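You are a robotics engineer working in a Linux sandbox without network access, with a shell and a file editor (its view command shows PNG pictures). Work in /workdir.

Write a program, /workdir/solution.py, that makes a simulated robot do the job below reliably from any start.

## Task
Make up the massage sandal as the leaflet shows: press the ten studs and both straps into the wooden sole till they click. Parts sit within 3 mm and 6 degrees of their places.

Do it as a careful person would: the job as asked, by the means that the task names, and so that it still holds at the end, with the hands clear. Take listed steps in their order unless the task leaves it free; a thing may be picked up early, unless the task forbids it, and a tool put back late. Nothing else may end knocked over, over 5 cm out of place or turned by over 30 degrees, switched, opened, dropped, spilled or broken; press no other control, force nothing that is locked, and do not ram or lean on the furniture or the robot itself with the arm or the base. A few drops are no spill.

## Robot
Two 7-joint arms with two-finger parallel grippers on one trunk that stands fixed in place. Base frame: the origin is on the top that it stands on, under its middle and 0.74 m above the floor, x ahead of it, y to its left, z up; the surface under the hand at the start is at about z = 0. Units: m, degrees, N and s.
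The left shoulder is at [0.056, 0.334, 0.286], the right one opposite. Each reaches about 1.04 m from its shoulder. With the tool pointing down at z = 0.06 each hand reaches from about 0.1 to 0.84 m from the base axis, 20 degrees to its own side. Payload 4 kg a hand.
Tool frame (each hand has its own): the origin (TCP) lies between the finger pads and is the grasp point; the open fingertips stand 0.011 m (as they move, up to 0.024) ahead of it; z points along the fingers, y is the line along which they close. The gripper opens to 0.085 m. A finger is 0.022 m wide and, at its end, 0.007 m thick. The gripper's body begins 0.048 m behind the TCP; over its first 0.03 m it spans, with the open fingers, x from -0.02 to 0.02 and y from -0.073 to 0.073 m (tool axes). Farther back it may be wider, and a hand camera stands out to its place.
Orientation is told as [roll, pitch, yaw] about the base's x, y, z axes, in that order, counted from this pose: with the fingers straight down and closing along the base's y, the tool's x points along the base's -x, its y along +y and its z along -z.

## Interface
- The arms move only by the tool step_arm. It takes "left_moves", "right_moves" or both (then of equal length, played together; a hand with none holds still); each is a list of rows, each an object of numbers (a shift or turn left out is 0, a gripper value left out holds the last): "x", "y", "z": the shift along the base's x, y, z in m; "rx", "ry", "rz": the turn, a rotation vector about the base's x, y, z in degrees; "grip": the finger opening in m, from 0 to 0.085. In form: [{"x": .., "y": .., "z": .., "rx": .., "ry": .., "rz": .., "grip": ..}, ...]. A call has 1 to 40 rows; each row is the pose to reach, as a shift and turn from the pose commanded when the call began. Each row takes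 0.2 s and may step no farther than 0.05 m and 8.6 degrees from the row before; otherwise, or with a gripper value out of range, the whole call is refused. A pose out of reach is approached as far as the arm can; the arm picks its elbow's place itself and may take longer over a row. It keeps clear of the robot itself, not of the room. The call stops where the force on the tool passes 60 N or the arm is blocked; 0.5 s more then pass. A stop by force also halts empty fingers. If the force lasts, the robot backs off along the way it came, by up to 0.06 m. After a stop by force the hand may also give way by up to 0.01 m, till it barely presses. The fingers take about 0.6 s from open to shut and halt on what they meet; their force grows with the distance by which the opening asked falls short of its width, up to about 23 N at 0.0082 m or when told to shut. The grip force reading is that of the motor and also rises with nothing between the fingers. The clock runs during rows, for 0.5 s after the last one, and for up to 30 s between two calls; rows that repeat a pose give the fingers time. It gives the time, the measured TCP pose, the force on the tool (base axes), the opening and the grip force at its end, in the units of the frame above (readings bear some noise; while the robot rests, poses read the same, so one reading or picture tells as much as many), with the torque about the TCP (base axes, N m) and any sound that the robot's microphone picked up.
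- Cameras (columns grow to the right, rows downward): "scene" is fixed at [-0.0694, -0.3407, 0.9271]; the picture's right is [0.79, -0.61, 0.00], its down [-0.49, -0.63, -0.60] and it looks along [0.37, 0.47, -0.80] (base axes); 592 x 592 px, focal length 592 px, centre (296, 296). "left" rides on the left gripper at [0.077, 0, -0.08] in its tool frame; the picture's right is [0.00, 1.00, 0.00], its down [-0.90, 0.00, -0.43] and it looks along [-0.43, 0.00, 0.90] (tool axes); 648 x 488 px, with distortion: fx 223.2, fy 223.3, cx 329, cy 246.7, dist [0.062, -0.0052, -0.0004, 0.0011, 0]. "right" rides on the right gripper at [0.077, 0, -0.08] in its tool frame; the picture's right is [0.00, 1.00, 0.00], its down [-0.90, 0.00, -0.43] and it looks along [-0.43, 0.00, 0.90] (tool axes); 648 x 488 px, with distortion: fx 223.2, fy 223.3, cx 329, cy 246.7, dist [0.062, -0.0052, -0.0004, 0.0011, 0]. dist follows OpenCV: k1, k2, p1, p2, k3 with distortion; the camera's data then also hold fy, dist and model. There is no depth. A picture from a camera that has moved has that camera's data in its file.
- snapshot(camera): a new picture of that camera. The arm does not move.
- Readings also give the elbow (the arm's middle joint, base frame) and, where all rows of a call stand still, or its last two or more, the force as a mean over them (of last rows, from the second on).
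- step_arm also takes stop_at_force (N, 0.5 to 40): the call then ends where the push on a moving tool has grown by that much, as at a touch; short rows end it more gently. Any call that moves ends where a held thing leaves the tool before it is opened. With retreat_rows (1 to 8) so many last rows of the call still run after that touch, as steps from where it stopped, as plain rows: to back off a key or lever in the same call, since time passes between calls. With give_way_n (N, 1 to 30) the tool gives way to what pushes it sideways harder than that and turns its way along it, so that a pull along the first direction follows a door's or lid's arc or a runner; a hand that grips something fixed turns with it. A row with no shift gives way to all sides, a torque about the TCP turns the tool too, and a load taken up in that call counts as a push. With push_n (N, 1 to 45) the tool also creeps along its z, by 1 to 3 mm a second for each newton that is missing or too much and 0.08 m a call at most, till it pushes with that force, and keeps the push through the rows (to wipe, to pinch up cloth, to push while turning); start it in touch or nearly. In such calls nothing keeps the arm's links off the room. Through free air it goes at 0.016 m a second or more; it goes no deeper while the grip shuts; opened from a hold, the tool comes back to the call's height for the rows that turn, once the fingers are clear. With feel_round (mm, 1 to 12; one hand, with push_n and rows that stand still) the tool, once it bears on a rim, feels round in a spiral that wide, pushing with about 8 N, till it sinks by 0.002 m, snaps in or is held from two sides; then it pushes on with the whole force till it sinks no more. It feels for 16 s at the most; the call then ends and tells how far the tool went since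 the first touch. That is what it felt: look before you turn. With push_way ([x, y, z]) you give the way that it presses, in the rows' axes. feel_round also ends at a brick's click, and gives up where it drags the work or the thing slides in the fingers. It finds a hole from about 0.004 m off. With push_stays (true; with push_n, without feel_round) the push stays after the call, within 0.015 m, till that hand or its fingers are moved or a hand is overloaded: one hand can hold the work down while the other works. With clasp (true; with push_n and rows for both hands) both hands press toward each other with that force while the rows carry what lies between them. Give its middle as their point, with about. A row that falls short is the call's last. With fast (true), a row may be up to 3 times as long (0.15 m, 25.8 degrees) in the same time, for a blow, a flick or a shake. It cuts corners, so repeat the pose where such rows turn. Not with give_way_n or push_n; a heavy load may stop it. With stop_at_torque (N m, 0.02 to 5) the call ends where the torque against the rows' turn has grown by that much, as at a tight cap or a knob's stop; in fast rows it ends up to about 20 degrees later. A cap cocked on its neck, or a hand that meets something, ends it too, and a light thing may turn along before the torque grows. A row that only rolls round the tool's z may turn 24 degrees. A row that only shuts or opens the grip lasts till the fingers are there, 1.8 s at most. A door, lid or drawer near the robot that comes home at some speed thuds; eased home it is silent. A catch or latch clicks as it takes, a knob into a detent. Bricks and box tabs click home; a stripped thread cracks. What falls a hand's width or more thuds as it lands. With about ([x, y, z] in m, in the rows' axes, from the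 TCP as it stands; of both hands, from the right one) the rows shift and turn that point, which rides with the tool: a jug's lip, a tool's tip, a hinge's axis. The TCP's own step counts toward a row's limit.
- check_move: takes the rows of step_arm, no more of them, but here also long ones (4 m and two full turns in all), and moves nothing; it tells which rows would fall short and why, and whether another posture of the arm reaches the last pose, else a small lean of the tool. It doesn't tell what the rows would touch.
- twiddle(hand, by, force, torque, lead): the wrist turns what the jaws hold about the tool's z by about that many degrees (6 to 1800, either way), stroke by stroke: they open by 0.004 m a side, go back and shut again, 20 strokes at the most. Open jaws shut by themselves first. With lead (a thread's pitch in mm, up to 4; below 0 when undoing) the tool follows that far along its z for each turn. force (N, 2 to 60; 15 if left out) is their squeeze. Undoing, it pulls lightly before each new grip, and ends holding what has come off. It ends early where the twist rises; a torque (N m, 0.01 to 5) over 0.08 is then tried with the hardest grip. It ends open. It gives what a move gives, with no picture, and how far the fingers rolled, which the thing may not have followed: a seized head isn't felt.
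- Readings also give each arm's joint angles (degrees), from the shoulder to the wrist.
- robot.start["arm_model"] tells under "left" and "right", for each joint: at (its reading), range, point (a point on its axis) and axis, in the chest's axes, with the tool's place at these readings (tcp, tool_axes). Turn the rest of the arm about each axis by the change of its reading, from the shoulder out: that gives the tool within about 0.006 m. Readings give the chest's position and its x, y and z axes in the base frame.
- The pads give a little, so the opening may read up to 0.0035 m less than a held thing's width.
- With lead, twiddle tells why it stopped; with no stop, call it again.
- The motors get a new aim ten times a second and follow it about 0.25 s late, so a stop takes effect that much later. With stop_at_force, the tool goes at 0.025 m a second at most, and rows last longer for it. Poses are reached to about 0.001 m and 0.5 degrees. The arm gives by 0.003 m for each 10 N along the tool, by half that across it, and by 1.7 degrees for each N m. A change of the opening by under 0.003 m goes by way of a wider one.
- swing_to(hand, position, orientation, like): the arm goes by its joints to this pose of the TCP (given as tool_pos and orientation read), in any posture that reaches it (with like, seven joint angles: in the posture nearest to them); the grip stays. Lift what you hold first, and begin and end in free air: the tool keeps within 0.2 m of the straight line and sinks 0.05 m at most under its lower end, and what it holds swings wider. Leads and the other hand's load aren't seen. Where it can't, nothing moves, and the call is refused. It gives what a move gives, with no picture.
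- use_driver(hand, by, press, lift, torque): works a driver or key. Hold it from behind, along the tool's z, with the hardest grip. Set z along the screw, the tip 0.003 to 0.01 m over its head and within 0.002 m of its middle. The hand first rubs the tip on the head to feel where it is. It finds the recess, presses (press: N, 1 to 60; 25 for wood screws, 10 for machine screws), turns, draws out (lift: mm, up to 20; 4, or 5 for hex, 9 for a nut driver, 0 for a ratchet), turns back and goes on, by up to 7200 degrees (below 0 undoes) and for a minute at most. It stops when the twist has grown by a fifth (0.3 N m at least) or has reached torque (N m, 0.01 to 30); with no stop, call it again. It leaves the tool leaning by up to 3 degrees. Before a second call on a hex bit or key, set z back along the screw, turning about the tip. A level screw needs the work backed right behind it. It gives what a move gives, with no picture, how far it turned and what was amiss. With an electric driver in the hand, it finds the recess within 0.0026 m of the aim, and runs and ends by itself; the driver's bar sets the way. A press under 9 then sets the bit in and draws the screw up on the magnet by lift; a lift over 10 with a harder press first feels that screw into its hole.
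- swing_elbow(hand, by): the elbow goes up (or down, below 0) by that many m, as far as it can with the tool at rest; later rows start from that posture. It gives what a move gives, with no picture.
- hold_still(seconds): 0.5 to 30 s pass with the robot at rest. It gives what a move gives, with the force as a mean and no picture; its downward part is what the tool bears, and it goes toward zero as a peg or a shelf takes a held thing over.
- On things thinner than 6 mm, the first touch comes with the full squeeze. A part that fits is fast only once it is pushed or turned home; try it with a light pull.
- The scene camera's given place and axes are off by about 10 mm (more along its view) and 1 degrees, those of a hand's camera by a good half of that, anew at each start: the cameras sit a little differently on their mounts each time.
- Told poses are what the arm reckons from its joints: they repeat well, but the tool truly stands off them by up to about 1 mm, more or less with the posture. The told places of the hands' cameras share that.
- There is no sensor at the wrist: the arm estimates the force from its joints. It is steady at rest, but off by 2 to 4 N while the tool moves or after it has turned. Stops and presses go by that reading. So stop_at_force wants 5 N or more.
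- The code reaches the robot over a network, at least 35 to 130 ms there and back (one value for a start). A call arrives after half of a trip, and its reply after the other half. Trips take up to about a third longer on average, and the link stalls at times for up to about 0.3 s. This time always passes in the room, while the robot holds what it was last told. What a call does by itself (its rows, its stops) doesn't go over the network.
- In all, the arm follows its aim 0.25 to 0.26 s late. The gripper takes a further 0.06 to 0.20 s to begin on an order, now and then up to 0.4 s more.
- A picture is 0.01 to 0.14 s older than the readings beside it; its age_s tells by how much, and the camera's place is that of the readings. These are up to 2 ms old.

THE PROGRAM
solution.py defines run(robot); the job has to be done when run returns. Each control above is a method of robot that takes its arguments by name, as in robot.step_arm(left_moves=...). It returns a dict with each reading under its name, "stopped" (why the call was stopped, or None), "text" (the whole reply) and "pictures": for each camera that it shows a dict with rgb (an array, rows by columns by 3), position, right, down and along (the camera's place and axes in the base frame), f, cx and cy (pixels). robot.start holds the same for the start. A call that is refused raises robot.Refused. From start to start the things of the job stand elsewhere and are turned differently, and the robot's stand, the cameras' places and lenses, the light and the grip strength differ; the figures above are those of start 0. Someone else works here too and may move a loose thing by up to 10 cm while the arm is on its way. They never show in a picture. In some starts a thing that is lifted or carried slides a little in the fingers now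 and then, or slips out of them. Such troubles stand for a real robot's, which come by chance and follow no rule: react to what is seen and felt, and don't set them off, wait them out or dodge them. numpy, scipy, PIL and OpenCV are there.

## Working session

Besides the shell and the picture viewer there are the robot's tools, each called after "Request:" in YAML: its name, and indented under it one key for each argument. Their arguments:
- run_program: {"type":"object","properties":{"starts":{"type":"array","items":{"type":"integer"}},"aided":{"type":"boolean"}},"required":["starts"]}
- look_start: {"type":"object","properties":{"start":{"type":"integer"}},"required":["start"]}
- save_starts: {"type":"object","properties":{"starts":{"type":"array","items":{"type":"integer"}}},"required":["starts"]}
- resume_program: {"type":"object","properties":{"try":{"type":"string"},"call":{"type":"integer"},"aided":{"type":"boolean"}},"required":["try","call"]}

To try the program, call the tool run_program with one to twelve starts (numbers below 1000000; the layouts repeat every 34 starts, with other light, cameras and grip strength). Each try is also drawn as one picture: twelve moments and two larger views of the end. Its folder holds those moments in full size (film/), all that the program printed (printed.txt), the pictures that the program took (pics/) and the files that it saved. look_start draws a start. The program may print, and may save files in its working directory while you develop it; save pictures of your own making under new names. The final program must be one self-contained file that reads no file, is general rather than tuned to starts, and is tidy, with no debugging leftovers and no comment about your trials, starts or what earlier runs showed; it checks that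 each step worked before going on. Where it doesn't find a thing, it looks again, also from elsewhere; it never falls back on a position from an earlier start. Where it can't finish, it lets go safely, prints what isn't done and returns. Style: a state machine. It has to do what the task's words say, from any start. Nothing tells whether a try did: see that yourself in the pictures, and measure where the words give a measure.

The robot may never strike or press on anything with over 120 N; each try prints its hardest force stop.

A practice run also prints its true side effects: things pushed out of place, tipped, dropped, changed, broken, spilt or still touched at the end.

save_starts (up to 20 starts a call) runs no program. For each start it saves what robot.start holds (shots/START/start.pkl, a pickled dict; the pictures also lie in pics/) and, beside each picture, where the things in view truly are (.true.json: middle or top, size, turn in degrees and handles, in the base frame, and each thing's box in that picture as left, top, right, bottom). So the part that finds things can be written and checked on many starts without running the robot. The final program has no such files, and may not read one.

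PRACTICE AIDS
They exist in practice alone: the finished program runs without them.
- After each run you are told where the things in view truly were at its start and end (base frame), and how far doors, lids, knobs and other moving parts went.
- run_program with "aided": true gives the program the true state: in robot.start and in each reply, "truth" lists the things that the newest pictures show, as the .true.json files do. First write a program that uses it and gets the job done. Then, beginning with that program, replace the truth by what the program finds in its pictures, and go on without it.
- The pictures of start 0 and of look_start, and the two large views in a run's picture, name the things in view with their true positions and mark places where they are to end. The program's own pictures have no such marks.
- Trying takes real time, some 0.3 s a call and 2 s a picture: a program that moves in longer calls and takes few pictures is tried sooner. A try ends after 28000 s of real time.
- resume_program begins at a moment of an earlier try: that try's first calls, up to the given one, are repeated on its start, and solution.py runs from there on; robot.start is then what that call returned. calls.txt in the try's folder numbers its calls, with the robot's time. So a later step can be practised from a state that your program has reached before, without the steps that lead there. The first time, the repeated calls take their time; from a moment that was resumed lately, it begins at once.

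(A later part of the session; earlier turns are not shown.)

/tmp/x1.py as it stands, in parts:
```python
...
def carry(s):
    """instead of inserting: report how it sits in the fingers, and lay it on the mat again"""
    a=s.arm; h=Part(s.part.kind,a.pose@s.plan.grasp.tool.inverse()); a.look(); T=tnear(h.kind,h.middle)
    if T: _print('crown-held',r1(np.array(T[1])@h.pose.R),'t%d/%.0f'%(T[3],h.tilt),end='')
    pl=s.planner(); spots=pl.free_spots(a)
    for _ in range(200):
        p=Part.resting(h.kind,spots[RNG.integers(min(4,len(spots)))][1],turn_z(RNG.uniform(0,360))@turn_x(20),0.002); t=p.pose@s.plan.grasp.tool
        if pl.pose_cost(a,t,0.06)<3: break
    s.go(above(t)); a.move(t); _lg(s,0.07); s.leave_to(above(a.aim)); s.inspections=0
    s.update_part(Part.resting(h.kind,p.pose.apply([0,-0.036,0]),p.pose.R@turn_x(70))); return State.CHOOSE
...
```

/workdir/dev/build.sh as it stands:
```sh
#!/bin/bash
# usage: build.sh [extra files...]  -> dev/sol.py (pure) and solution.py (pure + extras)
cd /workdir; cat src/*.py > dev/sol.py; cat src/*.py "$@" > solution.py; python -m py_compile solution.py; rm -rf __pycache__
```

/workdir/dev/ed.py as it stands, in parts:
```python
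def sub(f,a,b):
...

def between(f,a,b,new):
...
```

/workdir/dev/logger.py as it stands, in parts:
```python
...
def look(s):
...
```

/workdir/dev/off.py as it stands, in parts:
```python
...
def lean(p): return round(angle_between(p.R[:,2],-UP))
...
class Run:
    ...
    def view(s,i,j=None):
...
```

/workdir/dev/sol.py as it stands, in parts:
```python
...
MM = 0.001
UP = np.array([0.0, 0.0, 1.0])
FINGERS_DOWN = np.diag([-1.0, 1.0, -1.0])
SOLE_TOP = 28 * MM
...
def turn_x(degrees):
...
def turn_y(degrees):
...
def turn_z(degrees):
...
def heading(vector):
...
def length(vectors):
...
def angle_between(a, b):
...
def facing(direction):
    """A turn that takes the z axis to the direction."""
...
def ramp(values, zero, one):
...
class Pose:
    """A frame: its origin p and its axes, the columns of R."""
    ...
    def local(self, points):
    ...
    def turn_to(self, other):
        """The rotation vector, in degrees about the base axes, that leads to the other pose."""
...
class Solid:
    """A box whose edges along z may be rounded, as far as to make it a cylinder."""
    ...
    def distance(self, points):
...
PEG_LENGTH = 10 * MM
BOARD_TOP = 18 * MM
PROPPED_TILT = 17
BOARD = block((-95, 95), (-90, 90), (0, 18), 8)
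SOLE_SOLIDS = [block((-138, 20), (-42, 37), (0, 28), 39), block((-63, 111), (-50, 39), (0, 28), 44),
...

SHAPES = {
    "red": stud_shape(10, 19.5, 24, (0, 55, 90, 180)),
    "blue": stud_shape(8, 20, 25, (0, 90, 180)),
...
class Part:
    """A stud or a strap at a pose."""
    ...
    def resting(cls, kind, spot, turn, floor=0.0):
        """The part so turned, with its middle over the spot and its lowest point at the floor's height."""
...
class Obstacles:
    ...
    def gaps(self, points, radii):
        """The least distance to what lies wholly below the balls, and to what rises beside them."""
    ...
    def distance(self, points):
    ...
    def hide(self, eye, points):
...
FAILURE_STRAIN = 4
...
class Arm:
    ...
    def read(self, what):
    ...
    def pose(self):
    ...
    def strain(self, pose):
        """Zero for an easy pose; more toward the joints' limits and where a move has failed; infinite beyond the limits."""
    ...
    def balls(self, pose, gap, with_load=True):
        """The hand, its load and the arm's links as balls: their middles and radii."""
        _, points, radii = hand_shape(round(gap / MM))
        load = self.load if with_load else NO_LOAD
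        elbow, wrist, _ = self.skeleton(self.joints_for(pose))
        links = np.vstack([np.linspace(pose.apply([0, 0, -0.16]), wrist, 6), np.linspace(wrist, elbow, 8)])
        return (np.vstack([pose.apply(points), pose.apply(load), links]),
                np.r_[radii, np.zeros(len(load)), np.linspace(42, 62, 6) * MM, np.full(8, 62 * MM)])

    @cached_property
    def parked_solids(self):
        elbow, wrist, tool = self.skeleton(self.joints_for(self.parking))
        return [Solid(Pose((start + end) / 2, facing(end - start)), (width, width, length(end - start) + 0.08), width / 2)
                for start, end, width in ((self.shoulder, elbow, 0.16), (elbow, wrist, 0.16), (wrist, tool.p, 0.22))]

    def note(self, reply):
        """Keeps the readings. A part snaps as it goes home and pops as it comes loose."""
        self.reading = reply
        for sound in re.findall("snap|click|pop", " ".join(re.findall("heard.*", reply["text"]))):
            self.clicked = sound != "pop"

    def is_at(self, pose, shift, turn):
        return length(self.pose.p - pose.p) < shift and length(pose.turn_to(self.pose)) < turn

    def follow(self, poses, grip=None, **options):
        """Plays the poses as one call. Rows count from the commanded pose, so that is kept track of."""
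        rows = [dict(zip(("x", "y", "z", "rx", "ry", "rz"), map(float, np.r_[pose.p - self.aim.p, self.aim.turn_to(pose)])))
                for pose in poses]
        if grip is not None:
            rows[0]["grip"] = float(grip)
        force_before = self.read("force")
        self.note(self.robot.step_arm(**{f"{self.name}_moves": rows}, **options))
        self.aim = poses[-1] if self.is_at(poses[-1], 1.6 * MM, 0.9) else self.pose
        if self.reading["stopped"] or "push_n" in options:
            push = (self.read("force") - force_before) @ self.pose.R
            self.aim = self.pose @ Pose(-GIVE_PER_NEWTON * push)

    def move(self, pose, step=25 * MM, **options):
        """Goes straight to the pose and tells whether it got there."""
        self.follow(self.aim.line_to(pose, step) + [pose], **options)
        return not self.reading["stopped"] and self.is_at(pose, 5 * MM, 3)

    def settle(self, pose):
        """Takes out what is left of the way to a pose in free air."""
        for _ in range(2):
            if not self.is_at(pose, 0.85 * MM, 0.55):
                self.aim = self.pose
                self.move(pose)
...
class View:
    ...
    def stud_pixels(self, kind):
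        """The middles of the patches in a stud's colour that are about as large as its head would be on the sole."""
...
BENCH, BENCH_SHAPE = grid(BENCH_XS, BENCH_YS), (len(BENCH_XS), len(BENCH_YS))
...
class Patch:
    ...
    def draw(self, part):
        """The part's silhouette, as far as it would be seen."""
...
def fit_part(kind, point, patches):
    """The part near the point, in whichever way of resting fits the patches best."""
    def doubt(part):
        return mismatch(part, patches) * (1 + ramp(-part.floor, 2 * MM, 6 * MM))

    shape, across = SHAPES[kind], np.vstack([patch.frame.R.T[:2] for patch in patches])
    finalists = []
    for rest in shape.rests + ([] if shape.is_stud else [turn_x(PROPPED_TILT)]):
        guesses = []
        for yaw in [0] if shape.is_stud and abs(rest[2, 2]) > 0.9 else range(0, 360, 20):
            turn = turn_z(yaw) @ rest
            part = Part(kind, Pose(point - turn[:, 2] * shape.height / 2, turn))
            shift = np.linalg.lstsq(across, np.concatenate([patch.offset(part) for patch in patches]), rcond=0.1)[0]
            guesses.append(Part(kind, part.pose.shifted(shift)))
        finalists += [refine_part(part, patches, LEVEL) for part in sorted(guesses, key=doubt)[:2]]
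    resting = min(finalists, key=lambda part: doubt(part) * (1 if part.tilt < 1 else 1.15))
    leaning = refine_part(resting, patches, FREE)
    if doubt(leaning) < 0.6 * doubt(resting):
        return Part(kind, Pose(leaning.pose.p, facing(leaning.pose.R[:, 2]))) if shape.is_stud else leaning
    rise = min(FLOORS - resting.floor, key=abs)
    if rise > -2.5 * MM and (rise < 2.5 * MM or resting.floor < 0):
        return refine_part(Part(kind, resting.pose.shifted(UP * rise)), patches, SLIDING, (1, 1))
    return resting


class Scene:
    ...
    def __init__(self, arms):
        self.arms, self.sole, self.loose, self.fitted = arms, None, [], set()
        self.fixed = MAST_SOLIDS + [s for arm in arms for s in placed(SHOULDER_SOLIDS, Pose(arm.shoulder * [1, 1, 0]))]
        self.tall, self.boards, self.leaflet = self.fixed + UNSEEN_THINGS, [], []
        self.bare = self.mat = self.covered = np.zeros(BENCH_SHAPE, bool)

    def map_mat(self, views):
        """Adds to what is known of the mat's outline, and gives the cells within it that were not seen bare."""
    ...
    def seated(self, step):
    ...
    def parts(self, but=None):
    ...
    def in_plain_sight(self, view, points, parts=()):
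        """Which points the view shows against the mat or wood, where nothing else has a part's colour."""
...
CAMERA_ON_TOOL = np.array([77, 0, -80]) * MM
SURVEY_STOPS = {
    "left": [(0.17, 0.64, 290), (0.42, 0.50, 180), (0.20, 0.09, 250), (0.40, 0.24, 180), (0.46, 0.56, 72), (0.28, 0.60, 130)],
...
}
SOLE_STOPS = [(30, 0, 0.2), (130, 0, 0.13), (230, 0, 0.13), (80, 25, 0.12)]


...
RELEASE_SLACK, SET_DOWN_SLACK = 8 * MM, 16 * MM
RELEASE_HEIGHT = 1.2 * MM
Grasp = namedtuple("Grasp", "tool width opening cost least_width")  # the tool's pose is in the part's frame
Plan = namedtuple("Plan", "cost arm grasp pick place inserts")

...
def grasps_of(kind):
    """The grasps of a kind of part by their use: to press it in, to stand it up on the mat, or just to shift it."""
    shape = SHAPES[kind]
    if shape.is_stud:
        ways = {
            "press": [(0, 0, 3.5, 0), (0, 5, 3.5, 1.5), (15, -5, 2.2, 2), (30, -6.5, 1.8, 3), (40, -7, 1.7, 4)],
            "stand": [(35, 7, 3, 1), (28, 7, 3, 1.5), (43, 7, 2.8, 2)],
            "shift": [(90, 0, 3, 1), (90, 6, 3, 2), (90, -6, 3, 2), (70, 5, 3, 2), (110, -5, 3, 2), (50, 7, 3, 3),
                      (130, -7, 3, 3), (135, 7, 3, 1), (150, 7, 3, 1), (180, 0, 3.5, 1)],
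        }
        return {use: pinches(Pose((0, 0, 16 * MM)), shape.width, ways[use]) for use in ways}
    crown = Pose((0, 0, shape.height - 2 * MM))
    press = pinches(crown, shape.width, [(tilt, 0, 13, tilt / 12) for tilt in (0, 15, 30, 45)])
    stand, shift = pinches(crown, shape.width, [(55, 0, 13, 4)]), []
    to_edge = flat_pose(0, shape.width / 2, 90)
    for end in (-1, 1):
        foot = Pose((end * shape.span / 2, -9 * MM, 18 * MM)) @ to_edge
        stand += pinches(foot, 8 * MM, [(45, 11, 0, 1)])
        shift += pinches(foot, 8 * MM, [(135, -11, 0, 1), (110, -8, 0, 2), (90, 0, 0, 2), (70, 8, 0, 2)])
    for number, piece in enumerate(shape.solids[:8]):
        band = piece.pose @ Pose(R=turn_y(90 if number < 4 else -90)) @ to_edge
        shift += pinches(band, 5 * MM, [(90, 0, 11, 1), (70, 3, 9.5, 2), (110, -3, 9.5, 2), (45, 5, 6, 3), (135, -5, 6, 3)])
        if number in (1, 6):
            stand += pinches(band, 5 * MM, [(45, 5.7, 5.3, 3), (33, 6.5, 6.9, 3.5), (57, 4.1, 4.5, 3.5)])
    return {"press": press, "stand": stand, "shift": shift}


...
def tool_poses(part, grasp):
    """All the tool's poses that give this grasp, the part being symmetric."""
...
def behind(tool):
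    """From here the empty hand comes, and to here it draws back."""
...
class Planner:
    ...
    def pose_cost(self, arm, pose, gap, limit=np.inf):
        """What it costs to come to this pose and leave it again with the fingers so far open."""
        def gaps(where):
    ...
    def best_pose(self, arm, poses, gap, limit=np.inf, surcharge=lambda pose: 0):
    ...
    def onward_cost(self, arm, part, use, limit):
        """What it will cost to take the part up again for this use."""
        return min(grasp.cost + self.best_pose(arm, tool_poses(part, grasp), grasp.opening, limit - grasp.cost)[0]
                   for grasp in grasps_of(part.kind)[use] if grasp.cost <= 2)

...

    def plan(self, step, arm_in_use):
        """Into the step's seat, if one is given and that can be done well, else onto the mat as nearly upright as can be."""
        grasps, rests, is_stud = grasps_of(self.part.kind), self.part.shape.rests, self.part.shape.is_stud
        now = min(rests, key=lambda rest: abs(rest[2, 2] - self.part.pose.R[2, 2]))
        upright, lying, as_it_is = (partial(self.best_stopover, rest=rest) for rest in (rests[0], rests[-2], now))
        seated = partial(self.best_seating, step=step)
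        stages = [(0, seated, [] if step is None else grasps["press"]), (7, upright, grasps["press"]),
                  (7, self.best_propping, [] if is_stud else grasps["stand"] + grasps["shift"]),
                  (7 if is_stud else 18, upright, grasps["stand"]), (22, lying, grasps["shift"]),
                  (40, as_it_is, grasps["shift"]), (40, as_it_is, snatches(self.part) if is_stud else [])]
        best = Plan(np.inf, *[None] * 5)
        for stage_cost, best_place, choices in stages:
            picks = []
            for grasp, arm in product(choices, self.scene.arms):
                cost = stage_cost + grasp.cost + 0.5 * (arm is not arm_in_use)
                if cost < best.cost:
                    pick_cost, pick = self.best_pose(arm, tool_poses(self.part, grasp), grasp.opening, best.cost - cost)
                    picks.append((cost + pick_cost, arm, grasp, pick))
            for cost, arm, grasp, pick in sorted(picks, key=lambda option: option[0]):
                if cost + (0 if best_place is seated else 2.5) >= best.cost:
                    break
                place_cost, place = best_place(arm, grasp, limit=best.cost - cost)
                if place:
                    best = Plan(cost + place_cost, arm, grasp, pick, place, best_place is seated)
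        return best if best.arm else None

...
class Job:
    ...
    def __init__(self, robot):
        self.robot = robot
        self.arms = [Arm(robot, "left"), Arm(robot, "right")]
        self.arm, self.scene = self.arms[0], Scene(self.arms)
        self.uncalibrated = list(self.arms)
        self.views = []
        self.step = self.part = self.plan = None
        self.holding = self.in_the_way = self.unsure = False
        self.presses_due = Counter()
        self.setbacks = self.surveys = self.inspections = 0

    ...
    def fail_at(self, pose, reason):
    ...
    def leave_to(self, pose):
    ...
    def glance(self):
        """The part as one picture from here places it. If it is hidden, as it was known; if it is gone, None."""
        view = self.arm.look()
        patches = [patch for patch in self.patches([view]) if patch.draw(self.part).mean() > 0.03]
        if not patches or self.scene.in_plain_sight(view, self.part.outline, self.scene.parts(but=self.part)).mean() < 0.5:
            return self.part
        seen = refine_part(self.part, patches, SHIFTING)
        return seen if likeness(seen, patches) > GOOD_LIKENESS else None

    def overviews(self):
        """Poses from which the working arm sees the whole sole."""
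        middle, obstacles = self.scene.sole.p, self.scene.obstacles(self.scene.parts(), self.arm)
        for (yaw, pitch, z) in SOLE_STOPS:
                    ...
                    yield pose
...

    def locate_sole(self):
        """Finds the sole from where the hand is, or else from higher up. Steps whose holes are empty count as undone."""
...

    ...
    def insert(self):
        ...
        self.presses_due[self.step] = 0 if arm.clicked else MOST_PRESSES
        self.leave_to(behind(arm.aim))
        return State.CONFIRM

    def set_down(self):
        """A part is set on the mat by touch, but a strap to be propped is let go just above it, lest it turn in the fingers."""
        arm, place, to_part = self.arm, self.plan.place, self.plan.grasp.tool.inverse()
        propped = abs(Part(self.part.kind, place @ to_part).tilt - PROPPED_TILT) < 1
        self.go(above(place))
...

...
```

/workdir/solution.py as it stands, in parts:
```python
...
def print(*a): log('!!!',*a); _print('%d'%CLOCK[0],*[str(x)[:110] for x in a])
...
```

```bash
cd /workdir && cat dev/ed.py dev/logger.py dev/restore.py
```

```text
def sub(f,a,b):
    f='/workdir/src/'+{'a':'a_head','b':'b_geom','c':'c_shapes','d':'d_arm','e':'e_view','f':'f_find','g':'g_plan','h':'h_job'}[f]+'.py' if len(f)==1 else f
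    s=open(f).read(); assert s.count(a)==1,(f,a,s.count(a)); open(f,'w').write(s.replace(a,b))

def between(f,a,b,new):
    f='/workdir/src/'+{'a':'a_head','b':'b_geom','c':'c_shapes','d':'d_arm','e':'e_view','f':'f_find','g':'g_plan','h':'h_job'}[f]+'.py' if len(f)==1 else f
    s=open(f).read(); assert s.count(a)==1,(a,s.count(a)); i=s.index(a); k=s.index(b,i) if b else len(s); open(f,'w').write(s[:i]+new+s[k:])


# ==== dev logging
import pickle, traceback
LOG=open('log.txt','w'); PICS=[]; TAG=['']; TRUTH=[]; CLOCK=[0]; JOB=[]; MOMENTS=[]
def log(*a): _print('%6.1f'%CLOCK[0],*a,file=LOG,flush=True)
_print=print
def print(*a): log('!!!',*a); _print('%d'%CLOCK[0],*[str(x)[:110] for x in a])
def r1(x): return np.round(np.asarray(x,float),1).tolist()
def pp(p): return p and (p.p,p.R)
def ss(S): return [(pp(s.pose),2*s.half,s.radius) for s in S]
def pdesc(p): return p and '%s %s tilt %.0f az %.0f yaw %.0f floor %.1f'%(p.kind,r1(p.middle*1000),p.tilt,heading(p.pose.R[:,2]),heading(p.pose.R[:,0]),p.floor*1000)
def tnear(kind,p):
    c=[o for o in (PICS[-1].get('truth') or []) if o['name'].startswith(kind)]
    if c: o=min(c,key=lambda o:length(o['centre']-p)); return 'TRUE d',r1((o['centre']-p)*1000),o['yaw'],o['tilt']
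    return ()
class Spy:
    def __init__(s,r):
        s._r=r; s.start=r.start; s.Refused=r.Refused; s.n=0
        PICS.append(dict(tag='start',read={k:x for k,x in r.start.items() if k!='pictures'}))
    def __getattr__(s,name):
        def f(**k):
            s.n+=1
            try: r=getattr(s._r,name)(**k)
            except s.Refused as e: log('REFUSED',name,str(e)[:200]); s.n-=1; raise
            CLOCK[0]=r.get('clock',CLOCK[0])
            if name=='snapshot':
                PICS.append(dict(tag=TAG[0],call=s.n,cam=k['camera'],pic=dict(r['pictures'][k['camera']],rgb=None),truth=r.get('truth')))
            return r
        return f
_follow,_look=Arm.follow,Arm.look
def follow(s,poses,grip=None,**k):
    _follow(s,poses,grip,**k); l=s.reading
    ex=[x[:110] for x in l['text'].split('\n') if not x.startswith(('left_','right_','chest','clock')) and 'joints allow' not in x]
    log('  #%d'%s.robot.n,s.name[0],len(poses),r1(poses[-1].p*1000),'err',r1((s.pose.p-poses[-1].p)*1000),r1(length(poses[-1].turn_to(s.pose))),'F',r1(s.read('force')),'gap',r1(s.gap*1000),'j3',round(s.read('joint angles')[2]),' '.join('%s=%s'%(a[:6],b) for a,b in k.items() if a!='push_way'),ex or '')
def look(s):
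    v=_look(s); PICS[-1]['read']={k:x for k,x in s.reading.items() if k not in ('pictures','truth')}; PICS[-1]['mount']=pp(s.camera_mount); v.index=len(PICS)-1
    log('  pic',v.index,s.name,TAG[0],[x for x in s.reading['text'].split('\n') if 'heard' in x] or ''); return v
Arm.follow,Arm.look=follow,look
def _state(name):
    f=getattr(Job,name)
    def g(s):
        if CLOCK[0]>LIMIT[0]: _print('DEV CUTOFF'); return State.DONE
        TAG[0]=name; sc=s.scene; t=time.process_time()
        MOMENTS.append(dict(state=name,pic=len(PICS),call=s.robot.n,step=s.step,sole=pp(sc.sole),tall=ss(sc.tall),boards=ss(sc.boards),mat=getattr(sc,'mat',None),loose=[(p.kind,pp(p.pose)) for p in sc.loose],fitted=set(sc.fitted),
            part=sc.loose.index(s.part) if s.part in sc.loose else None,arm=s.arm.name,aims=[pp(a.aim) for a in s.arms],mounts=[pp(a.camera_mount) for a in s.arms],views=[v.index for v in s.views],failures=[(a.name,pp(p)) for a in s.arms for p in a.failures],presses_due=dict(s.presses_due),covered=sc.covered,
            plan=s.plan and (pp(s.plan.grasp.tool),s.plan.grasp[1:],pp(s.plan.pick),pp(s.plan.place))))
        if name=='recover': dump()
        log('==',name,'m%d'%(len(MOMENTS)-1),s.step); r=f(s)
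        if name=='take_stock':
            for p in sc.loose: log('   found',pdesc(p))
            log('   boards',[r1(b.pose.p*1000) for b in sc.boards],'tall',[(r1(b.pose.p*1000),r1(b.half*2000)) for b in sc.tall[9:]],'cpu %.1f'%(time.process_time()-t))
        if name in ('inspect','approach'): log('   part',pdesc(s.part),*tnear(s.part.kind,s.part.middle))
        if name=='make_plan' and s.plan: pl=s.plan; log('   plan %s c%.1f w%d/%d a%.0f lean %.0f>%.0f %s'%(pl.arm.name,pl.cost,pl.grasp.width*1000,pl.grasp.opening*1000,lean_of(pl.grasp.tool),lean_of(pl.pick),lean_of(pl.place),'IN' if pl.inserts else r1(pl.place.p*1000)),'cpu %.1f'%(time.process_time()-t))
        if name=='carry': h=Part(s.part.kind,s.arm.pose@s.plan.grasp.tool.inverse()); T=tnear(h.kind,h.middle); T and log('   held, in tool axes',r1(np.array(T[1])@s.arm.pose.R),T[2:],'yaw %.0f'%heading(h.pose.R[:,0]))
        if name=='confirm': h=sc.seated(s.step); log('   seated',*tnear(h.kind,h.middle))
        return r
    setattr(Job,name,g)
for _s in State:
    if _s is not State.DONE: _state(_s.name.lower())
_sight,_like,_cal=sight_sole,likeness,calibrate_camera
def sight_sole(v,e=None):
    r=_sight(v,e); log('   sole',v.index,r and (r1(r.sole.p[:2]*1000),r1(heading(r.sole.R[:,0])),len(r.holes),int(r.filled.sum())),*(tnear('wooden',r.sole.p+[0,0,0.014]) if r else ())); return r
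def likeness(p,P):
    r=_like(p,P)
    if TAG[0]!='take_stock': log('   likeness %.2f'%r,len(P),pdesc(p) if r<0.7 else '')
    return r
def calibrate_camera(a,S):
    r=_cal(a,S); log('   calibrated',a.name,r,r1(a.camera_mount.p*1000)); return r
LIMIT=[2400]
def main(robot): Job(robot).run()
def run(robot):
    try: main(Spy(robot))
    except Exception: log(traceback.format_exc()); _print(traceback.format_exc()[-500:])
    finally: dump(); import resource; _print('rss %d MB cpu %d'%(resource.getrusage(0).ru_maxrss/1024,time.process_time()))
def dump(): pickle.dump((PICS[:1]+[dict(e,pic=dict(e['pic'],rgb=None)) for e in PICS[1:]],MOMENTS),open('log.pkl','wb'))
_route=Arm.route
def route(s,g,o,gap):
    t=time.process_time(); r=_route(s,g,o,gap); t=time.process_time()-t
    if r is None or len(r)>2 or t>1: log('   route',s.name[0],r1(s.aim.p*1000),'->',r1(g.p*1000),'NONE' if r is None else [np.round(s.skeleton(q)[2].p*1000).tolist() for q in r[1:-1]],'cpu %.1f'%t)
    return r
Arm.route=route
_re=Arm.raise_elbow
def re_(s):
    n=s.robot.n; _re(s)
    if s.robot.n>n: log('  #%d'%s.robot.n,'elbow raised',r1((s.read('elbow')-s.skeleton(s.joints_for(s.pose))[0])*1000),s.reading['stopped'])
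Arm.raise_elbow=re_

def PP(p): return p and Pose(*p)
def restore(robot,m):
    j=Job(robot); sc=j.scene; S=lambda L:[Solid(PP(p),s,r) for p,s,r in L]
    sc.sole,sc.tall,sc.boards,sc.mat,sc.fitted=PP(m['sole']),S(m['tall']),S(m['boards']),np.pad(m['mat'],((0,BENCH_SHAPE[0]-len(m['mat'])),(0,0))),set(m['fitted']); sc.bare=ndimage.binary_dilation(sc.mat,iterations=2); sc.loose=[Part(k,PP(p)) for k,p in m['loose']]
    j.part=None if m['part'] is None else sc.loose[m['part']]; j.step=m['step']; j.uncalibrated=[]
    A={a.name:a for a in j.arms}; j.arm=A[m['arm']]; [A[a].failures.append(PP(p)) for a,p in m['failures']]; j.presses_due=Counter(m.get('presses_due',{s:3 for s in m.get('unclicked',())})); sc.covered=m.get('covered',sc.covered)
    for a,aim,mo in zip(j.arms,m['aims'],m['mounts']): a.aim=PP(aim); a.camera_mount=PP(mo)
    if m['plan']:
        t,g,pk,pl=m['plan'][:4]; j.plan=Plan(0,j.arm,Grasp(PP(t),*(tuple(g)+(g[0],))[:4]),PP(pk),PP(pl),j.step is not None and length((PP(pl)@PP(t).inverse()).p-sc.seated(j.step).pose.p)<0.01)
        if m['state'] in ('carry','insert','set_down'): j.holding=True; j.arm.load=j.plan.grasp.tool.local(np.vstack(j.part.shape.hulls))
    return j
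```

```bash
cd /workdir && cat > /tmp/e.py <<'E'
exec(open('dev/ed.py').read())
sub('c','PROPPED_TILT = 17\n','')
sub('c','''SHAPES = {
''','''def propped_tilt(shape):
    """A strap that leans on a board slides till the edges of its feet touch the mat."""
    return heading([shape.width / 2 - 2 * MM, PEG_LENGTH])


SHAPES = {
''')
sub('f','[turn_x(PROPPED_TILT)]','[turn_x(propped_tilt(shape))]')
sub('g','RELEASE_HEIGHT = 1.2 * MM\n','RELEASE_HEIGHT = 1.2 * MM\nRELEASE_TILT = 17  # of a strap that is to lean on a board\n')
sub('g',"[(tilt, 0, 13, tilt / 12) for tilt in (0, 15, 30, 45)])","[(tilt, 0, 13, tilt / 12) for tilt in (0, 15, 30, 45)] + [(0, 0, 6, 1.5)])")
sub('g',"if grasp.cost <= 2)","if grasp.cost < 4)")
between('g','    @cached_property\n    def proppings','    def plan(self, step','''    @cached_property
    def proppings(self):
        """The strap at the edges of the boards, wherever there is room: as it is let go, and as it then comes to lean."""
        def leaning(edge, tilt, floor):
            free = Part.resting(self.part.kind, np.zeros(2), turn_x(-tilt))
            from_edge = (free.shape.width / 2 - free.pose.local(UP * BOARD_TOP)[1]) / free.pose.R[1, 1]
            return Part(free.kind, edge @ Pose((0, -from_edge, floor)) @ free.pose)

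        obstacles, found = self.scene.obstacles(self.scene.parts(but=self.part)), []
        for board, quarter, along in product(self.scene.boards, range(4), (0, -30 * MM, 30 * MM)):
            side = Pose(board.pose.p * [1, 1, 0], board.pose.R @ turn_z(90 * quarter))
            spot = side @ Pose((along, -board.half[1 - quarter % 2], 0))
            released = leaning(spot, RELEASE_TILT, 2 * RELEASE_HEIGHT)
            if obstacles.distance(released.outline - side.R[:, 1] * 35 * MM).min() > 32 * MM:
                found.append((released, leaning(spot, propped_tilt(self.part.shape), 0)))
        return found

    def best_propping(self, arm, grasp, limit=np.inf):
        """The best pose of the tool to lean a strap on a board. Held by one side, it seldom stays upright by itself."""
        cost, best = np.inf, None
        for released, settled in self.proppings:
            tool = min(tool_poses(released, grasp), key=lean_of)
            trial = 2 + length(settled.middle - self.part.middle) + length(settled.middle - self.scene.sole.p)
            trial += self.pose_cost(arm, tool, grasp.width + SET_DOWN_SLACK, min(cost, limit) - trial)
            if trial < min(cost, limit):
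                trial += self.onward_cost(arm, settled, "press", cost - trial)
            if trial < min(cost, limit):
                cost, best = trial, tool
        return cost, best

''')
sub('g','''                  (7, self.best_propping, [] if is_stud else grasps["stand"] + grasps["shift"]),
                  (7 if is_stud else 18, upright, grasps["stand"]), (22, lying, grasps["shift"]),''','''                  (propping_cost, self.best_propping, [] if is_stud else grasps["stand"] + grasps["shift"]),
                  (7 if is_stud else 18, upright, grasps["stand"]), (22, lying, grasps["shift"]),''')
sub('g','''        seated = partial(self.best_seating, step=step)
''','''        seated, propping_cost = partial(self.best_seating, step=step), 7 + 3 * self.scene.times_propped[self.part.kind]
''')
sub('f','''        self.bare = self.mat = self.covered = np.zeros(BENCH_SHAPE, bool)
''','''        self.bare = self.mat = self.covered = np.zeros(BENCH_SHAPE, bool)
        self.times_propped = Counter()
''')
sub('h','.tilt - PROPPED_TILT) < 1','.tilt - RELEASE_TILT) < 1')
sub('h','''        self.leave_to(behind(arm.aim))
        if propped and self.glance() is None:
            self.fail_at(place, f"the {self.part.kind} part did not stay leaning on the board")
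''','''        self.scene.times_propped[self.part.kind] += int(propped)
        self.leave_to(behind(arm.aim))
''')
E
python /tmp/e.py; sed -i 's/s.inspections=0/s.inspections=0; s.scene.times_propped.clear()/' /tmp/x1.py; python dev/res.py 027_start119 86 /tmp/x1.py 900
```

```text
make_plan call 239
```

Request:
resume_program:
  try: "027_start119"
  call: 239
  aided: true

```text
start 119: the program ran to its end; ended at 1439 s after 433 calls; force stops 0; side effects: none; picture: runs/033_start119/film.png
truly, at the start (base frame, m): wooden sole middle [0.318, 0.18, 0.014], turned -90.0 degrees; red massage stud middle [0.129, 0.128, 0.012], turned -19.0 degrees; blue massage stud middle [0.479, 0.408, 0.012], turned -77.0 degrees; blue massage stud middle [0.233, 0.244, 0.012], turned 103.0 degrees; yellow massage stud middle [0.222, 0.378, 0.014], turned 32.0 degrees; yellow massage stud middle [0.399, 0.159, 0.014], turned -75.0 degrees; red massage stud middle [0.337, 0.607, 0.012], turned 87.0 degrees; red massage stud middle [0.222, 0.497, 0.012], turned -99.0 degrees; blue massage stud middle [0.423, -0.084, 0.02], turned 63.0 degrees; yellow massage stud middle [0.397, 0.215, 0.014], turned 158.0 degrees; blue massage stud middle [0.439, 0.173, 0.012], turned -7.0 degrees; brown instep strap middle [0.435, 0.29, 0.035], turned -24.0 degrees; black toe strap middle [0.336, -0.224, 0.013], turned 108.0 degrees; sandal parts board middle [0.323, 0.455, 0.009], turned -90.0 degrees; sandal parts board middle [0.323, -0.095, 0.009], turned -102.0 degrees; sandal leaflet middle [0.601, 0.14, 0.133], turned -91.0 degrees
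truly, at the end (base frame, m): wooden sole middle [0.317, 0.181, 0.014], turned -90.0 degrees; red massage stud middle [0.316, 0.287, 0.03], turned 5.0 degrees; blue massage stud middle [0.303, 0.079, 0.03], turned 27.0 degrees; blue massage stud middle [0.333, 0.253, 0.03], turned -31.0 degrees; yellow massage stud middle [0.312, 0.221, 0.032], turned -53.0 degrees; yellow massage stud middle [0.337, 0.074, 0.032], turned -121.0 degrees; red massage stud middle [0.337, 0.143, 0.03], turned 76.0 degrees; red massage stud middle [0.295, 0.143, 0.03], turned -117.0 degrees; blue massage stud middle [0.299, 0.253, 0.03], turned 109.0 degrees; yellow massage stud middle [0.312, 0.181, 0.032], turned 179.0 degrees; blue massage stud middle [0.318, 0.112, 0.03], turned 104.0 degrees; brown instep strap middle [0.435, 0.29, 0.035], turned -24.0 degrees; black toe strap middle [0.35, 0.564, 0.022], turned -90.0 degrees; sandal parts board middle [0.323, 0.455, 0.009], turned -90.0 degrees; cream tray middle [0.183, 0.935, 0.018], turned -90.0 degrees

w5 a86 dn [36.1, 57.9]: held y1 t18 | open y2 t42 | seen t42 TRUE d [0.2, 0.1, -0.0] 90.0 42 | crown-held [-1.2, -0.6, -0.3] t42/42
w8 a45 up [39.8, 58.7]: held y1 t17 | open y2 t42 | seen t42 TRUE d [0.1, -0.1, -0.0] -90.0 42 | crown-held [-0.9, -0.0, 0.1] t41/42
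w5 a74 up [32.1, 58.3]: held y2 t20 | open y3 t45 | seen t42 TRUE d [0.3, 0.5, -0.0] -90.0 45 | crown-held [-0.5, 1.1, -2.1] t43/42
w5 a74 up [32.1, 58.3]: held y5 t19 | open y3 t46 | seen t42 TRUE d [-0.0, 0.6, -0.0] -90.0 46 | crown-held [-0.5, 1.5, -1.8] t43/42
w5 a74 up [32.1, 58.3]: held y3 t19 | open y3 t46 | seen t42 TRUE d [0.5, 0.7, -0.0] -90.0 46 | crown-held [-0.2, 1.1, -1.1] t43/42
w8 a45 dn [31.2, 58.8]: held y0 t17 | open y2 t42 | seen t42 TRUE d [-0.8, 0.3, -0.0] -90.0 42 | crown-held [-0.9, 0.9, -0.2] t41/42
w5 a86 up [20.4, 47.9]: held y0 t19 | open y3 t47 | seen t42 TRUE d [-1.5, -0.7, -1.0] 0.0 47 | crown-held [-0.4, 2.2, -2.0] t45/42
w8 a45 dn [31.2, 58.8]: held y-1 t21 | open y2 t42 | seen t42 TRUE d [-0.6, 0.4, -0.0] -90.0 42 | crown-held [-0.5, 0.9, -0.2] t42/42
w5 a86 up [20.4, 47.9]: held y1 t19 | open y3 t47 | seen t42 TRUE d [-0.4, -0.7, -1.0] 0.0 47 | crown-held [-0.2, 1.6, -2.1] t44/42
w5 a74 up [32.1, 58.3]: held y3 t20 | open y3 t48 | seen t42 TRUE d [0.4, 1.3, -1.0] -90.0 48 | crown-held [0.1, 1.5, -1.2] t45/42
w5 a74 up [32.1, 58.3]: held y1 t12 | open y6 t6 | 
w5 a86 up [20.4, 47.9]: held y0 t20 | open y2 t42 | seen t42 TRUE d [0.2, -1.5, -0.0] 0.0 42 | crown-held [-0.7, 0.4, -0.2] t41/42
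w5 a74 up [32.1, 58.3]: held y3 t19 | open y2 t42 | seen t42 TRUE d [-0.1, -0.2, -0.0] -90.0 42 | DEV CUTOFF
1438 Not done: these parts are not pressed in: black, brown.
rss 181 MB cpu 107
```

```bash
cd /workdir && dev/build.sh && cat > dev/lint.py <<'E'
import ast,re,collections
s=open('/workdir/solution.py').read(); t=ast.parse(s)
words=collections.Counter(re.findall(r'[A-Za-z_]\w*',s))
names=set()
for n in ast.walk(t):
    if isinstance(n,(ast.FunctionDef,ast.ClassDef)): names.add(n.name)
    if isinstance(n,(ast.Import,ast.ImportFrom)): names|={(a.asname or a.name) for a in n.names}
    if isinstance(n,ast.Name) and isinstance(n.ctx,ast.Store): names.add(n.id)
    if isinstance(n,ast.Attribute) and isinstance(n.ctx,ast.Store): names.add(n.attr)
loads=collections.Counter([n.id for n in ast.walk(t) if isinstance(n,ast.Name) and isinstance(n.ctx,ast.Load)]+[n.attr for n in ast.walk(t) if isinstance(n,ast.Attribute) and isinstance(n.ctx,ast.Load)])
print('never loaded',[n for n in sorted(names) if not loads[n] and not words[n.upper()]*(n!=n.upper()) and not n.startswith('_')])
import builtins
args={a.arg for n in ast.walk(t) if isinstance(n,ast.arguments) for a in n.args+n.kwonlyargs+[x for x in (n.vararg,n.kwarg) if x]}|{n.name for n in ast.walk(t) if isinstance(n,ast.ExceptHandler)}
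print('undefined',{n.id for n in ast.walk(t) if isinstance(n,ast.Name) and n.id not in names|args and not hasattr(builtins,n.id)})
for f in ast.walk(t):
    if isinstance(f,ast.FunctionDef):
        L={n.id for n in ast.walk(f) if isinstance(n,ast.Name) and isinstance(n.ctx,ast.Load)}
        S={n.id for n in ast.walk(f) if isinstance(n,ast.Name) and isinstance(n.ctx,ast.Store)}|{a.arg for a in f.args.args}
        u=S-L-{'_','self','cls'}
        if u: print('unused in',f.name,u)
print('longest',sorted((len(l),i+1) for i,l in enumerate(s.split('\n')))[-8:], sum(len(l)>120 for l in s.split('\n')))
E
python dev/lint.py
```

```text
never loaded []
undefined set()
longest [(125, 409), (125, 1009), (125, 1266), (125, 1342), (126, 1107), (127, 1525), (128, 1722), (129, 1123)] 26
```

```bash
cd /workdir && awk 'length>120{print FILENAME": "FNR": "$0}' src/*.py
```

```text
src/d_arm.py: 75:         bend = np.arccos(np.clip((wrist @ wrist - self.upper ** 2 - self.fore ** 2) / (2 * self.upper * self.fore), -1, 1))
src/d_arm.py: 80:         return np.array([-self.side * heading(wrist), lean, 0, np.degrees(bend), self.side * twist, nod, self.side * roll])
src/d_arm.py: 83:         """Zero for an easy pose; more toward the joints' limits and where a move has failed; infinite beyond the limits."""
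src/d_arm.py: 88:         failures = sum(length(failed.p - pose.p) < 30 * MM and length(failed.turn_to(pose)) < 35 for failed in self.failures)
src/d_arm.py: 103:         return [Solid(Pose((start + end) / 2, facing(end - start)), (width, width, length(end - start) + 0.08), width / 2)
src/d_arm.py: 117:         rows = [dict(zip(("x", "y", "z", "rx", "ry", "rz"), map(float, np.r_[pose.p - self.aim.p, self.aim.turn_to(pose)])))
src/d_arm.py: 259:         self.note(self.robot.swing_to(hand=self.name, position=self.parking.p.tolist(), orientation=orientation.tolist(),
src/e_view.py: 24:     wood = ramp(red, -0.08, 0.02) * ramp(cool, -0.22, -0.34) * ramp(purple - sheen, -0.1, -0.17) * ramp(light, -0.7, -0.4)
src/e_view.py: 50:         self.percents = {colour: np.rint(100 * share).astype(np.uint8) for colour, share in colour_shares(self.rgb).items()}
src/e_view.py: 153:         marks += [(kind, pixel, SOLE_TOP + 0.45 * (SHAPES[kind].height - PEG_LENGTH)) for pixel in view.stud_pixels(kind)]
src/f_find.py: 103: SHIFTING, SLIDING, LEVEL, FREE = [0, 1], [0, 1, 5], [0, 1, 2, 5], [0, 1, 2, 3, 4, 5]  # shifts along and turns about x, y, z
src/f_find.py: 216:         self.mat = ndimage.binary_erosion(cv2.fillConvexPoly(cells, cv2.convexHull(cv2.findNonZero(cells)), 1), iterations=2)
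src/g_plan.py: 7:     "left": [(0.17, 0.64, 290), (0.42, 0.50, 180), (0.20, 0.09, 250), (0.40, 0.24, 180), (0.46, 0.56, 72), (0.28, 0.60, 130)],
src/g_plan.py: 15:     """Poses from which the hand's camera sees the part close, aslant and not as in the earlier views, the best first."""
src/g_plan.py: 23:         heappush(options, (arm.strain(pose) + 15 * height - 2 * abs(aside) + 4 * repeats + way / 250, len(options), pose, False))
src/g_plan.py: 32:             cost += 8 * obstacles.hide(eye, outline + 0.02 * (eye - outline)).mean() + 2 * ramp(beside, 45 * MM, 20 * MM)
src/g_plan.py: 81:         shift += pinches(band, 5 * MM, [(90, 0, 11, 1), (70, 3, 9.5, 2), (110, -3, 9.5, 2), (45, 5, 6, 3), (135, -5, 6, 3)])
src/g_plan.py: 88:     """Grasps of a stud at any turn about the vertical. They leave open how it ends up lying, but get it out of a corner."""
src/g_plan.py: 166:         return self.best_pose(arm, tool_poses(self.scene.seated(step), grasp), grasp.width + RELEASE_SLACK, limit, blindness)
src/g_plan.py: 213:         """The strap at the edges of the boards, wherever there is room: as it is let go, and as it then comes to lean."""
src/g_plan.py: 242:         """Into the step's seat, if one is given and that can be done well, else onto the mat as nearly upright as can be."""
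src/h_job.py: 123:         for arm in sorted(self.arms, key=lambda arm: length(self.part.middle - arm.shoulder) - 0.06 * (arm is self.arm)):
src/h_job.py: 139:         if not patches or self.scene.in_plain_sight(view, self.part.outline, self.scene.parts(but=self.part)).mean() < 0.5:
src/h_job.py: 151:                 if self.arm.strain(pose) < FAILURE_STRAIN and obstacles.gaps(*self.arm.balls(pose, self.arm.gap)).min() > 0.02:
src/h_job.py: 156:         """Finds the sole from where the hand is, or else from higher up. Steps whose holes are empty count as undone."""
src/h_job.py: 348:         """A part is set on the mat by touch, but a strap to be propped is let go just above it, lest it turn in the fingers."""
```

```bash
cd /workdir && cat > /tmp/e.py <<'E'
exec(open('dev/ed.py').read())
sub('d','''        bend = np.arccos(np.clip((wrist @ wrist - self.upper ** 2 - self.fore ** 2) / (2 * self.upper * self.fore), -1, 1))
        lean = angle_between(wrist, UP) - heading([self.upper + self.fore * np.cos(bend), self.fore * np.sin(bend)])
        rest = (turn_z(heading(wrist)) @ turn_y(lean + np.degrees(bend))).T @ pose.R
''','''        cosine = (wrist @ wrist - self.upper ** 2 - self.fore ** 2) / (2 * self.upper * self.fore)
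        bend = np.degrees(np.arccos(np.clip(cosine, -1, 1)))
        lean = angle_between(wrist, UP) - heading(turn_z(bend) @ [self.fore, 0, 0] + [self.upper, 0, 0])
        rest = (turn_z(heading(wrist)) @ turn_y(lean + bend)).T @ pose.R
''')
sub('d','lean, 0, np.degrees(bend), self.side','lean, 0, bend, self.side')
sub('d',"more toward the joints' limits and where a move has failed; infinite beyond the limits.","more where a move has failed and toward the joints' limits; infinite beyond them.")
sub('d','''        failures = sum(length(failed.p - pose.p) < 30 * MM and length(failed.turn_to(pose)) < 35 for failed in self.failures)''',
'''        failures = sum(length(failed.p - pose.p) < 30 * MM and length(failed.turn_to(pose)) < 35
                       for failed in self.failures)''')
sub('d','''        return [Solid(Pose((start + end) / 2, facing(end - start)), (width, width, length(end - start) + 0.08), width / 2)
                for start, end, width in ((''','''        return [Solid(Pose((a + b) / 2, facing(b - a)), (width, width, length(b - a) + 0.08), width / 2)
                for a, b, width in ((''')
sub('d','''        rows = [dict(zip(("x", "y", "z", "rx", "ry", "rz"), map(float, np.r_[pose.p - self.aim.p, self.aim.turn_to(pose)])))
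                for pose in poses]
''','''        moves = [np.r_[pose.p - self.aim.p, self.aim.turn_to(pose)] for pose in poses]
        rows = [dict(zip(("x", "y", "z", "rx", "ry", "rz"), move.tolist())) for move in moves]
''')
sub('d','''position=self.parking.p.tolist(), orientation=orientation.tolist(),
                                      like=''','''position=self.parking.p.tolist(),
                                      orientation=orientation.tolist(), like=''')
sub('e','''    wood = ramp(red, -0.08, 0.02) * ramp(cool, -0.22, -0.34) * ramp(purple - sheen, -0.1, -0.17) * ramp(light, -0.7, -0.4)''',
'''    wood = (ramp(red, -0.08, 0.02) * ramp(cool, -0.22, -0.34)
            * ramp(purple - sheen, -0.1, -0.17) * ramp(light, -0.7, -0.4))''')
sub('e','''.astype(np.uint8) for colour, share in''','''.astype(np.uint8)
                         for colour, share in''')
sub('e','''        marks += [(kind, pixel, SOLE_TOP + 0.45 * (SHAPES[kind].height - PEG_LENGTH)) for pixel in view.stud_pixels(kind)]''',
'''        head_level = SOLE_TOP + 0.45 * (SHAPES[kind].height - PEG_LENGTH)
        marks += [(kind, pixel, head_level) for pixel in view.stud_pixels(kind)]''')
sub('f','''SHIFTING, SLIDING, LEVEL, FREE = [0, 1], [0, 1, 5], [0, 1, 2, 5], [0, 1, 2, 3, 4, 5]  # shifts along and turns about x, y, z''',
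'''# A fit's freedoms are numbered: first the shifts along x, y and z, then the turns about them.
SHIFTING, SLIDING, LEVEL, FREE = [0, 1], [0, 1, 5], [0, 1, 2, 5], [0, 1, 2, 3, 4, 5]''')
sub('f','''        self.mat = ndimage.binary_erosion(cv2.fillConvexPoly(cells, cv2.convexHull(cv2.findNonZero(cells)), 1), iterations=2)''',
'''        whole = cv2.fillConvexPoly(cells, cv2.convexHull(cv2.findNonZero(cells)), 1)
        self.mat = ndimage.binary_erosion(whole, iterations=2)''')
between('g','    "left": [(0.17','}\nSOLE_STOPS','''    "left": [(0.17, 0.64, 290), (0.42, 0.50, 180), (0.20, 0.09, 250),
             (0.40, 0.24, 180), (0.46, 0.56, 72), (0.28, 0.60, 130)],
    "right": [(0.30, -0.40, 60), (0.42, -0.20, 180), (0.40, 0.02, 180),
              (0.20, -0.10, -100), (0.21, 0.07, -10), (0.46, -0.20, -25)],
''')
sub('g','SURVEY_STOPS = {','SURVEY_STOPS = {  # x, y and yaw of the tool')
sub('g','(80, 25, 0.12)]','(80, 25, 0.12)]  # yaw, pitch and height of the tool')
sub('g',"Poses from which the hand's camera sees the part close, aslant and not as in the earlier views, the best first.","Poses from which the camera sees the part close, aslant and not as in the earlier views, the best first.")
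sub('g','''        heappush(options, (arm.strain(pose) + 15 * height - 2 * abs(aside) + 4 * repeats + way / 250, len(options), pose, False))''',
'''        cost = arm.strain(pose) + 15 * height - 2 * abs(aside) + 4 * repeats + way / 250
        heappush(options, (cost, len(options), pose, False))''')
sub('g','''            cost += 8 * obstacles.hide(eye, outline + 0.02 * (eye - outline)).mean() + 2 * ramp(beside, 45 * MM, 20 * MM)
            heappush(options, (cost, number, pose, True))''','''            hidden = obstacles.hide(eye, outline + 0.02 * (eye - outline)).mean()
            heappush(options, (cost + 8 * hidden + 2 * ramp(beside, 45 * MM, 20 * MM), number, pose, True))''')
sub('g','''(110, -3, 9.5, 2), (45, 5, 6, 3), (135, -5, 6, 3)])''','''(110, -3, 9.5, 2),
                                        (45, 5, 6, 3), (135, -5, 6, 3)])''')
sub('g',"Grasps of a stud at any turn about the vertical. They leave open how it ends up lying, but get it out of a corner.","Grasps of a stud at any turn about the vertical. They may turn it over, but get it out of a corner.")
sub('g','''        return self.best_pose(arm, tool_poses(self.scene.seated(step), grasp), grasp.width + RELEASE_SLACK, limit, blindness)''',
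'''        poses = tool_poses(self.scene.seated(step), grasp)
        return self.best_pose(arm, poses, grasp.width + RELEASE_SLACK, limit, blindness)''')
sub('g',"The strap at the edges of the boards, wherever there is room: as it is let go, and as it then comes to lean.","The strap at the boards' edges, wherever there is room: as it is let go, and as it then comes to lean.")
sub('g',"Into the step's seat, if one is given and that can be done well, else onto the mat as nearly upright as can be.","Into the step's seat, if one is given and that can be done well, else onto the mat as upright as can be.")
sub('h','''        views = []
        for arm in sorted(self.arms, key=lambda arm: length(self.part.middle - arm.shoulder) - 0.06 * (arm is self.arm)):''','''        views, middle = [], self.part.middle
        for arm in sorted(self.arms, key=lambda arm: length(middle - arm.shoulder) - 0.06 * (arm is self.arm)):''')
sub('h','''        view = self.arm.look()
        patches = [patch for patch in self.patches([view]) if patch.draw(self.part).mean() > 0.03]
        if not patches or self.scene.in_plain_sight(view, self.part.outline, self.scene.parts(but=self.part)).mean() < 0.5:''','''        view, others = self.arm.look(), self.scene.parts(but=self.part)
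        patches = [patch for patch in self.patches([view]) if patch.draw(self.part).mean() > 0.03]
        if not patches or self.scene.in_plain_sight(view, self.part.outline, others).mean() < 0.5:''')
between('h','        middle, obstacles = self.scene.sole.p','    def locate_sole','''        arm, middle = self.arm, self.scene.sole.p
        obstacles = self.scene.obstacles(self.scene.parts(), arm)
        for yaw, pitch, z in SOLE_STOPS:
            turn = turn_z(heading(middle - arm.shoulder) + arm.side * yaw) @ turn_y(pitch) @ FINGERS_DOWN
            for rise in (0, 0.04, 0.08, 0.14):
                pose = Pose(middle + UP * (z + rise), turn)
                if arm.strain(pose) < FAILURE_STRAIN and obstacles.gaps(*arm.balls(pose, arm.gap)).min() > 0.02:
                    yield pose
                    break

''')
sub('h',"Finds the sole from where the hand is, or else from higher up. Steps whose holes are empty count as undone.","Finds the sole from here, or else from higher up. Steps whose holes are empty count as undone.")
sub('h',"A part is set on the mat by touch, but a strap to be propped is let go just above it, lest it turn in the fingers.","A part is set on the mat by touch. A strap to be propped is let go just above it: a touch would turn it.")
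E
python /tmp/e.py; dev/build.sh; python dev/lint.py; dev/build.sh dev/logger.py
```

```text
never loaded []
undefined set()
longest [(119, 1003), (119, 1357), (120, 780), (120, 890), (120, 1340), (120, 1368), (120, 1440), (120, 1575)] 0
```

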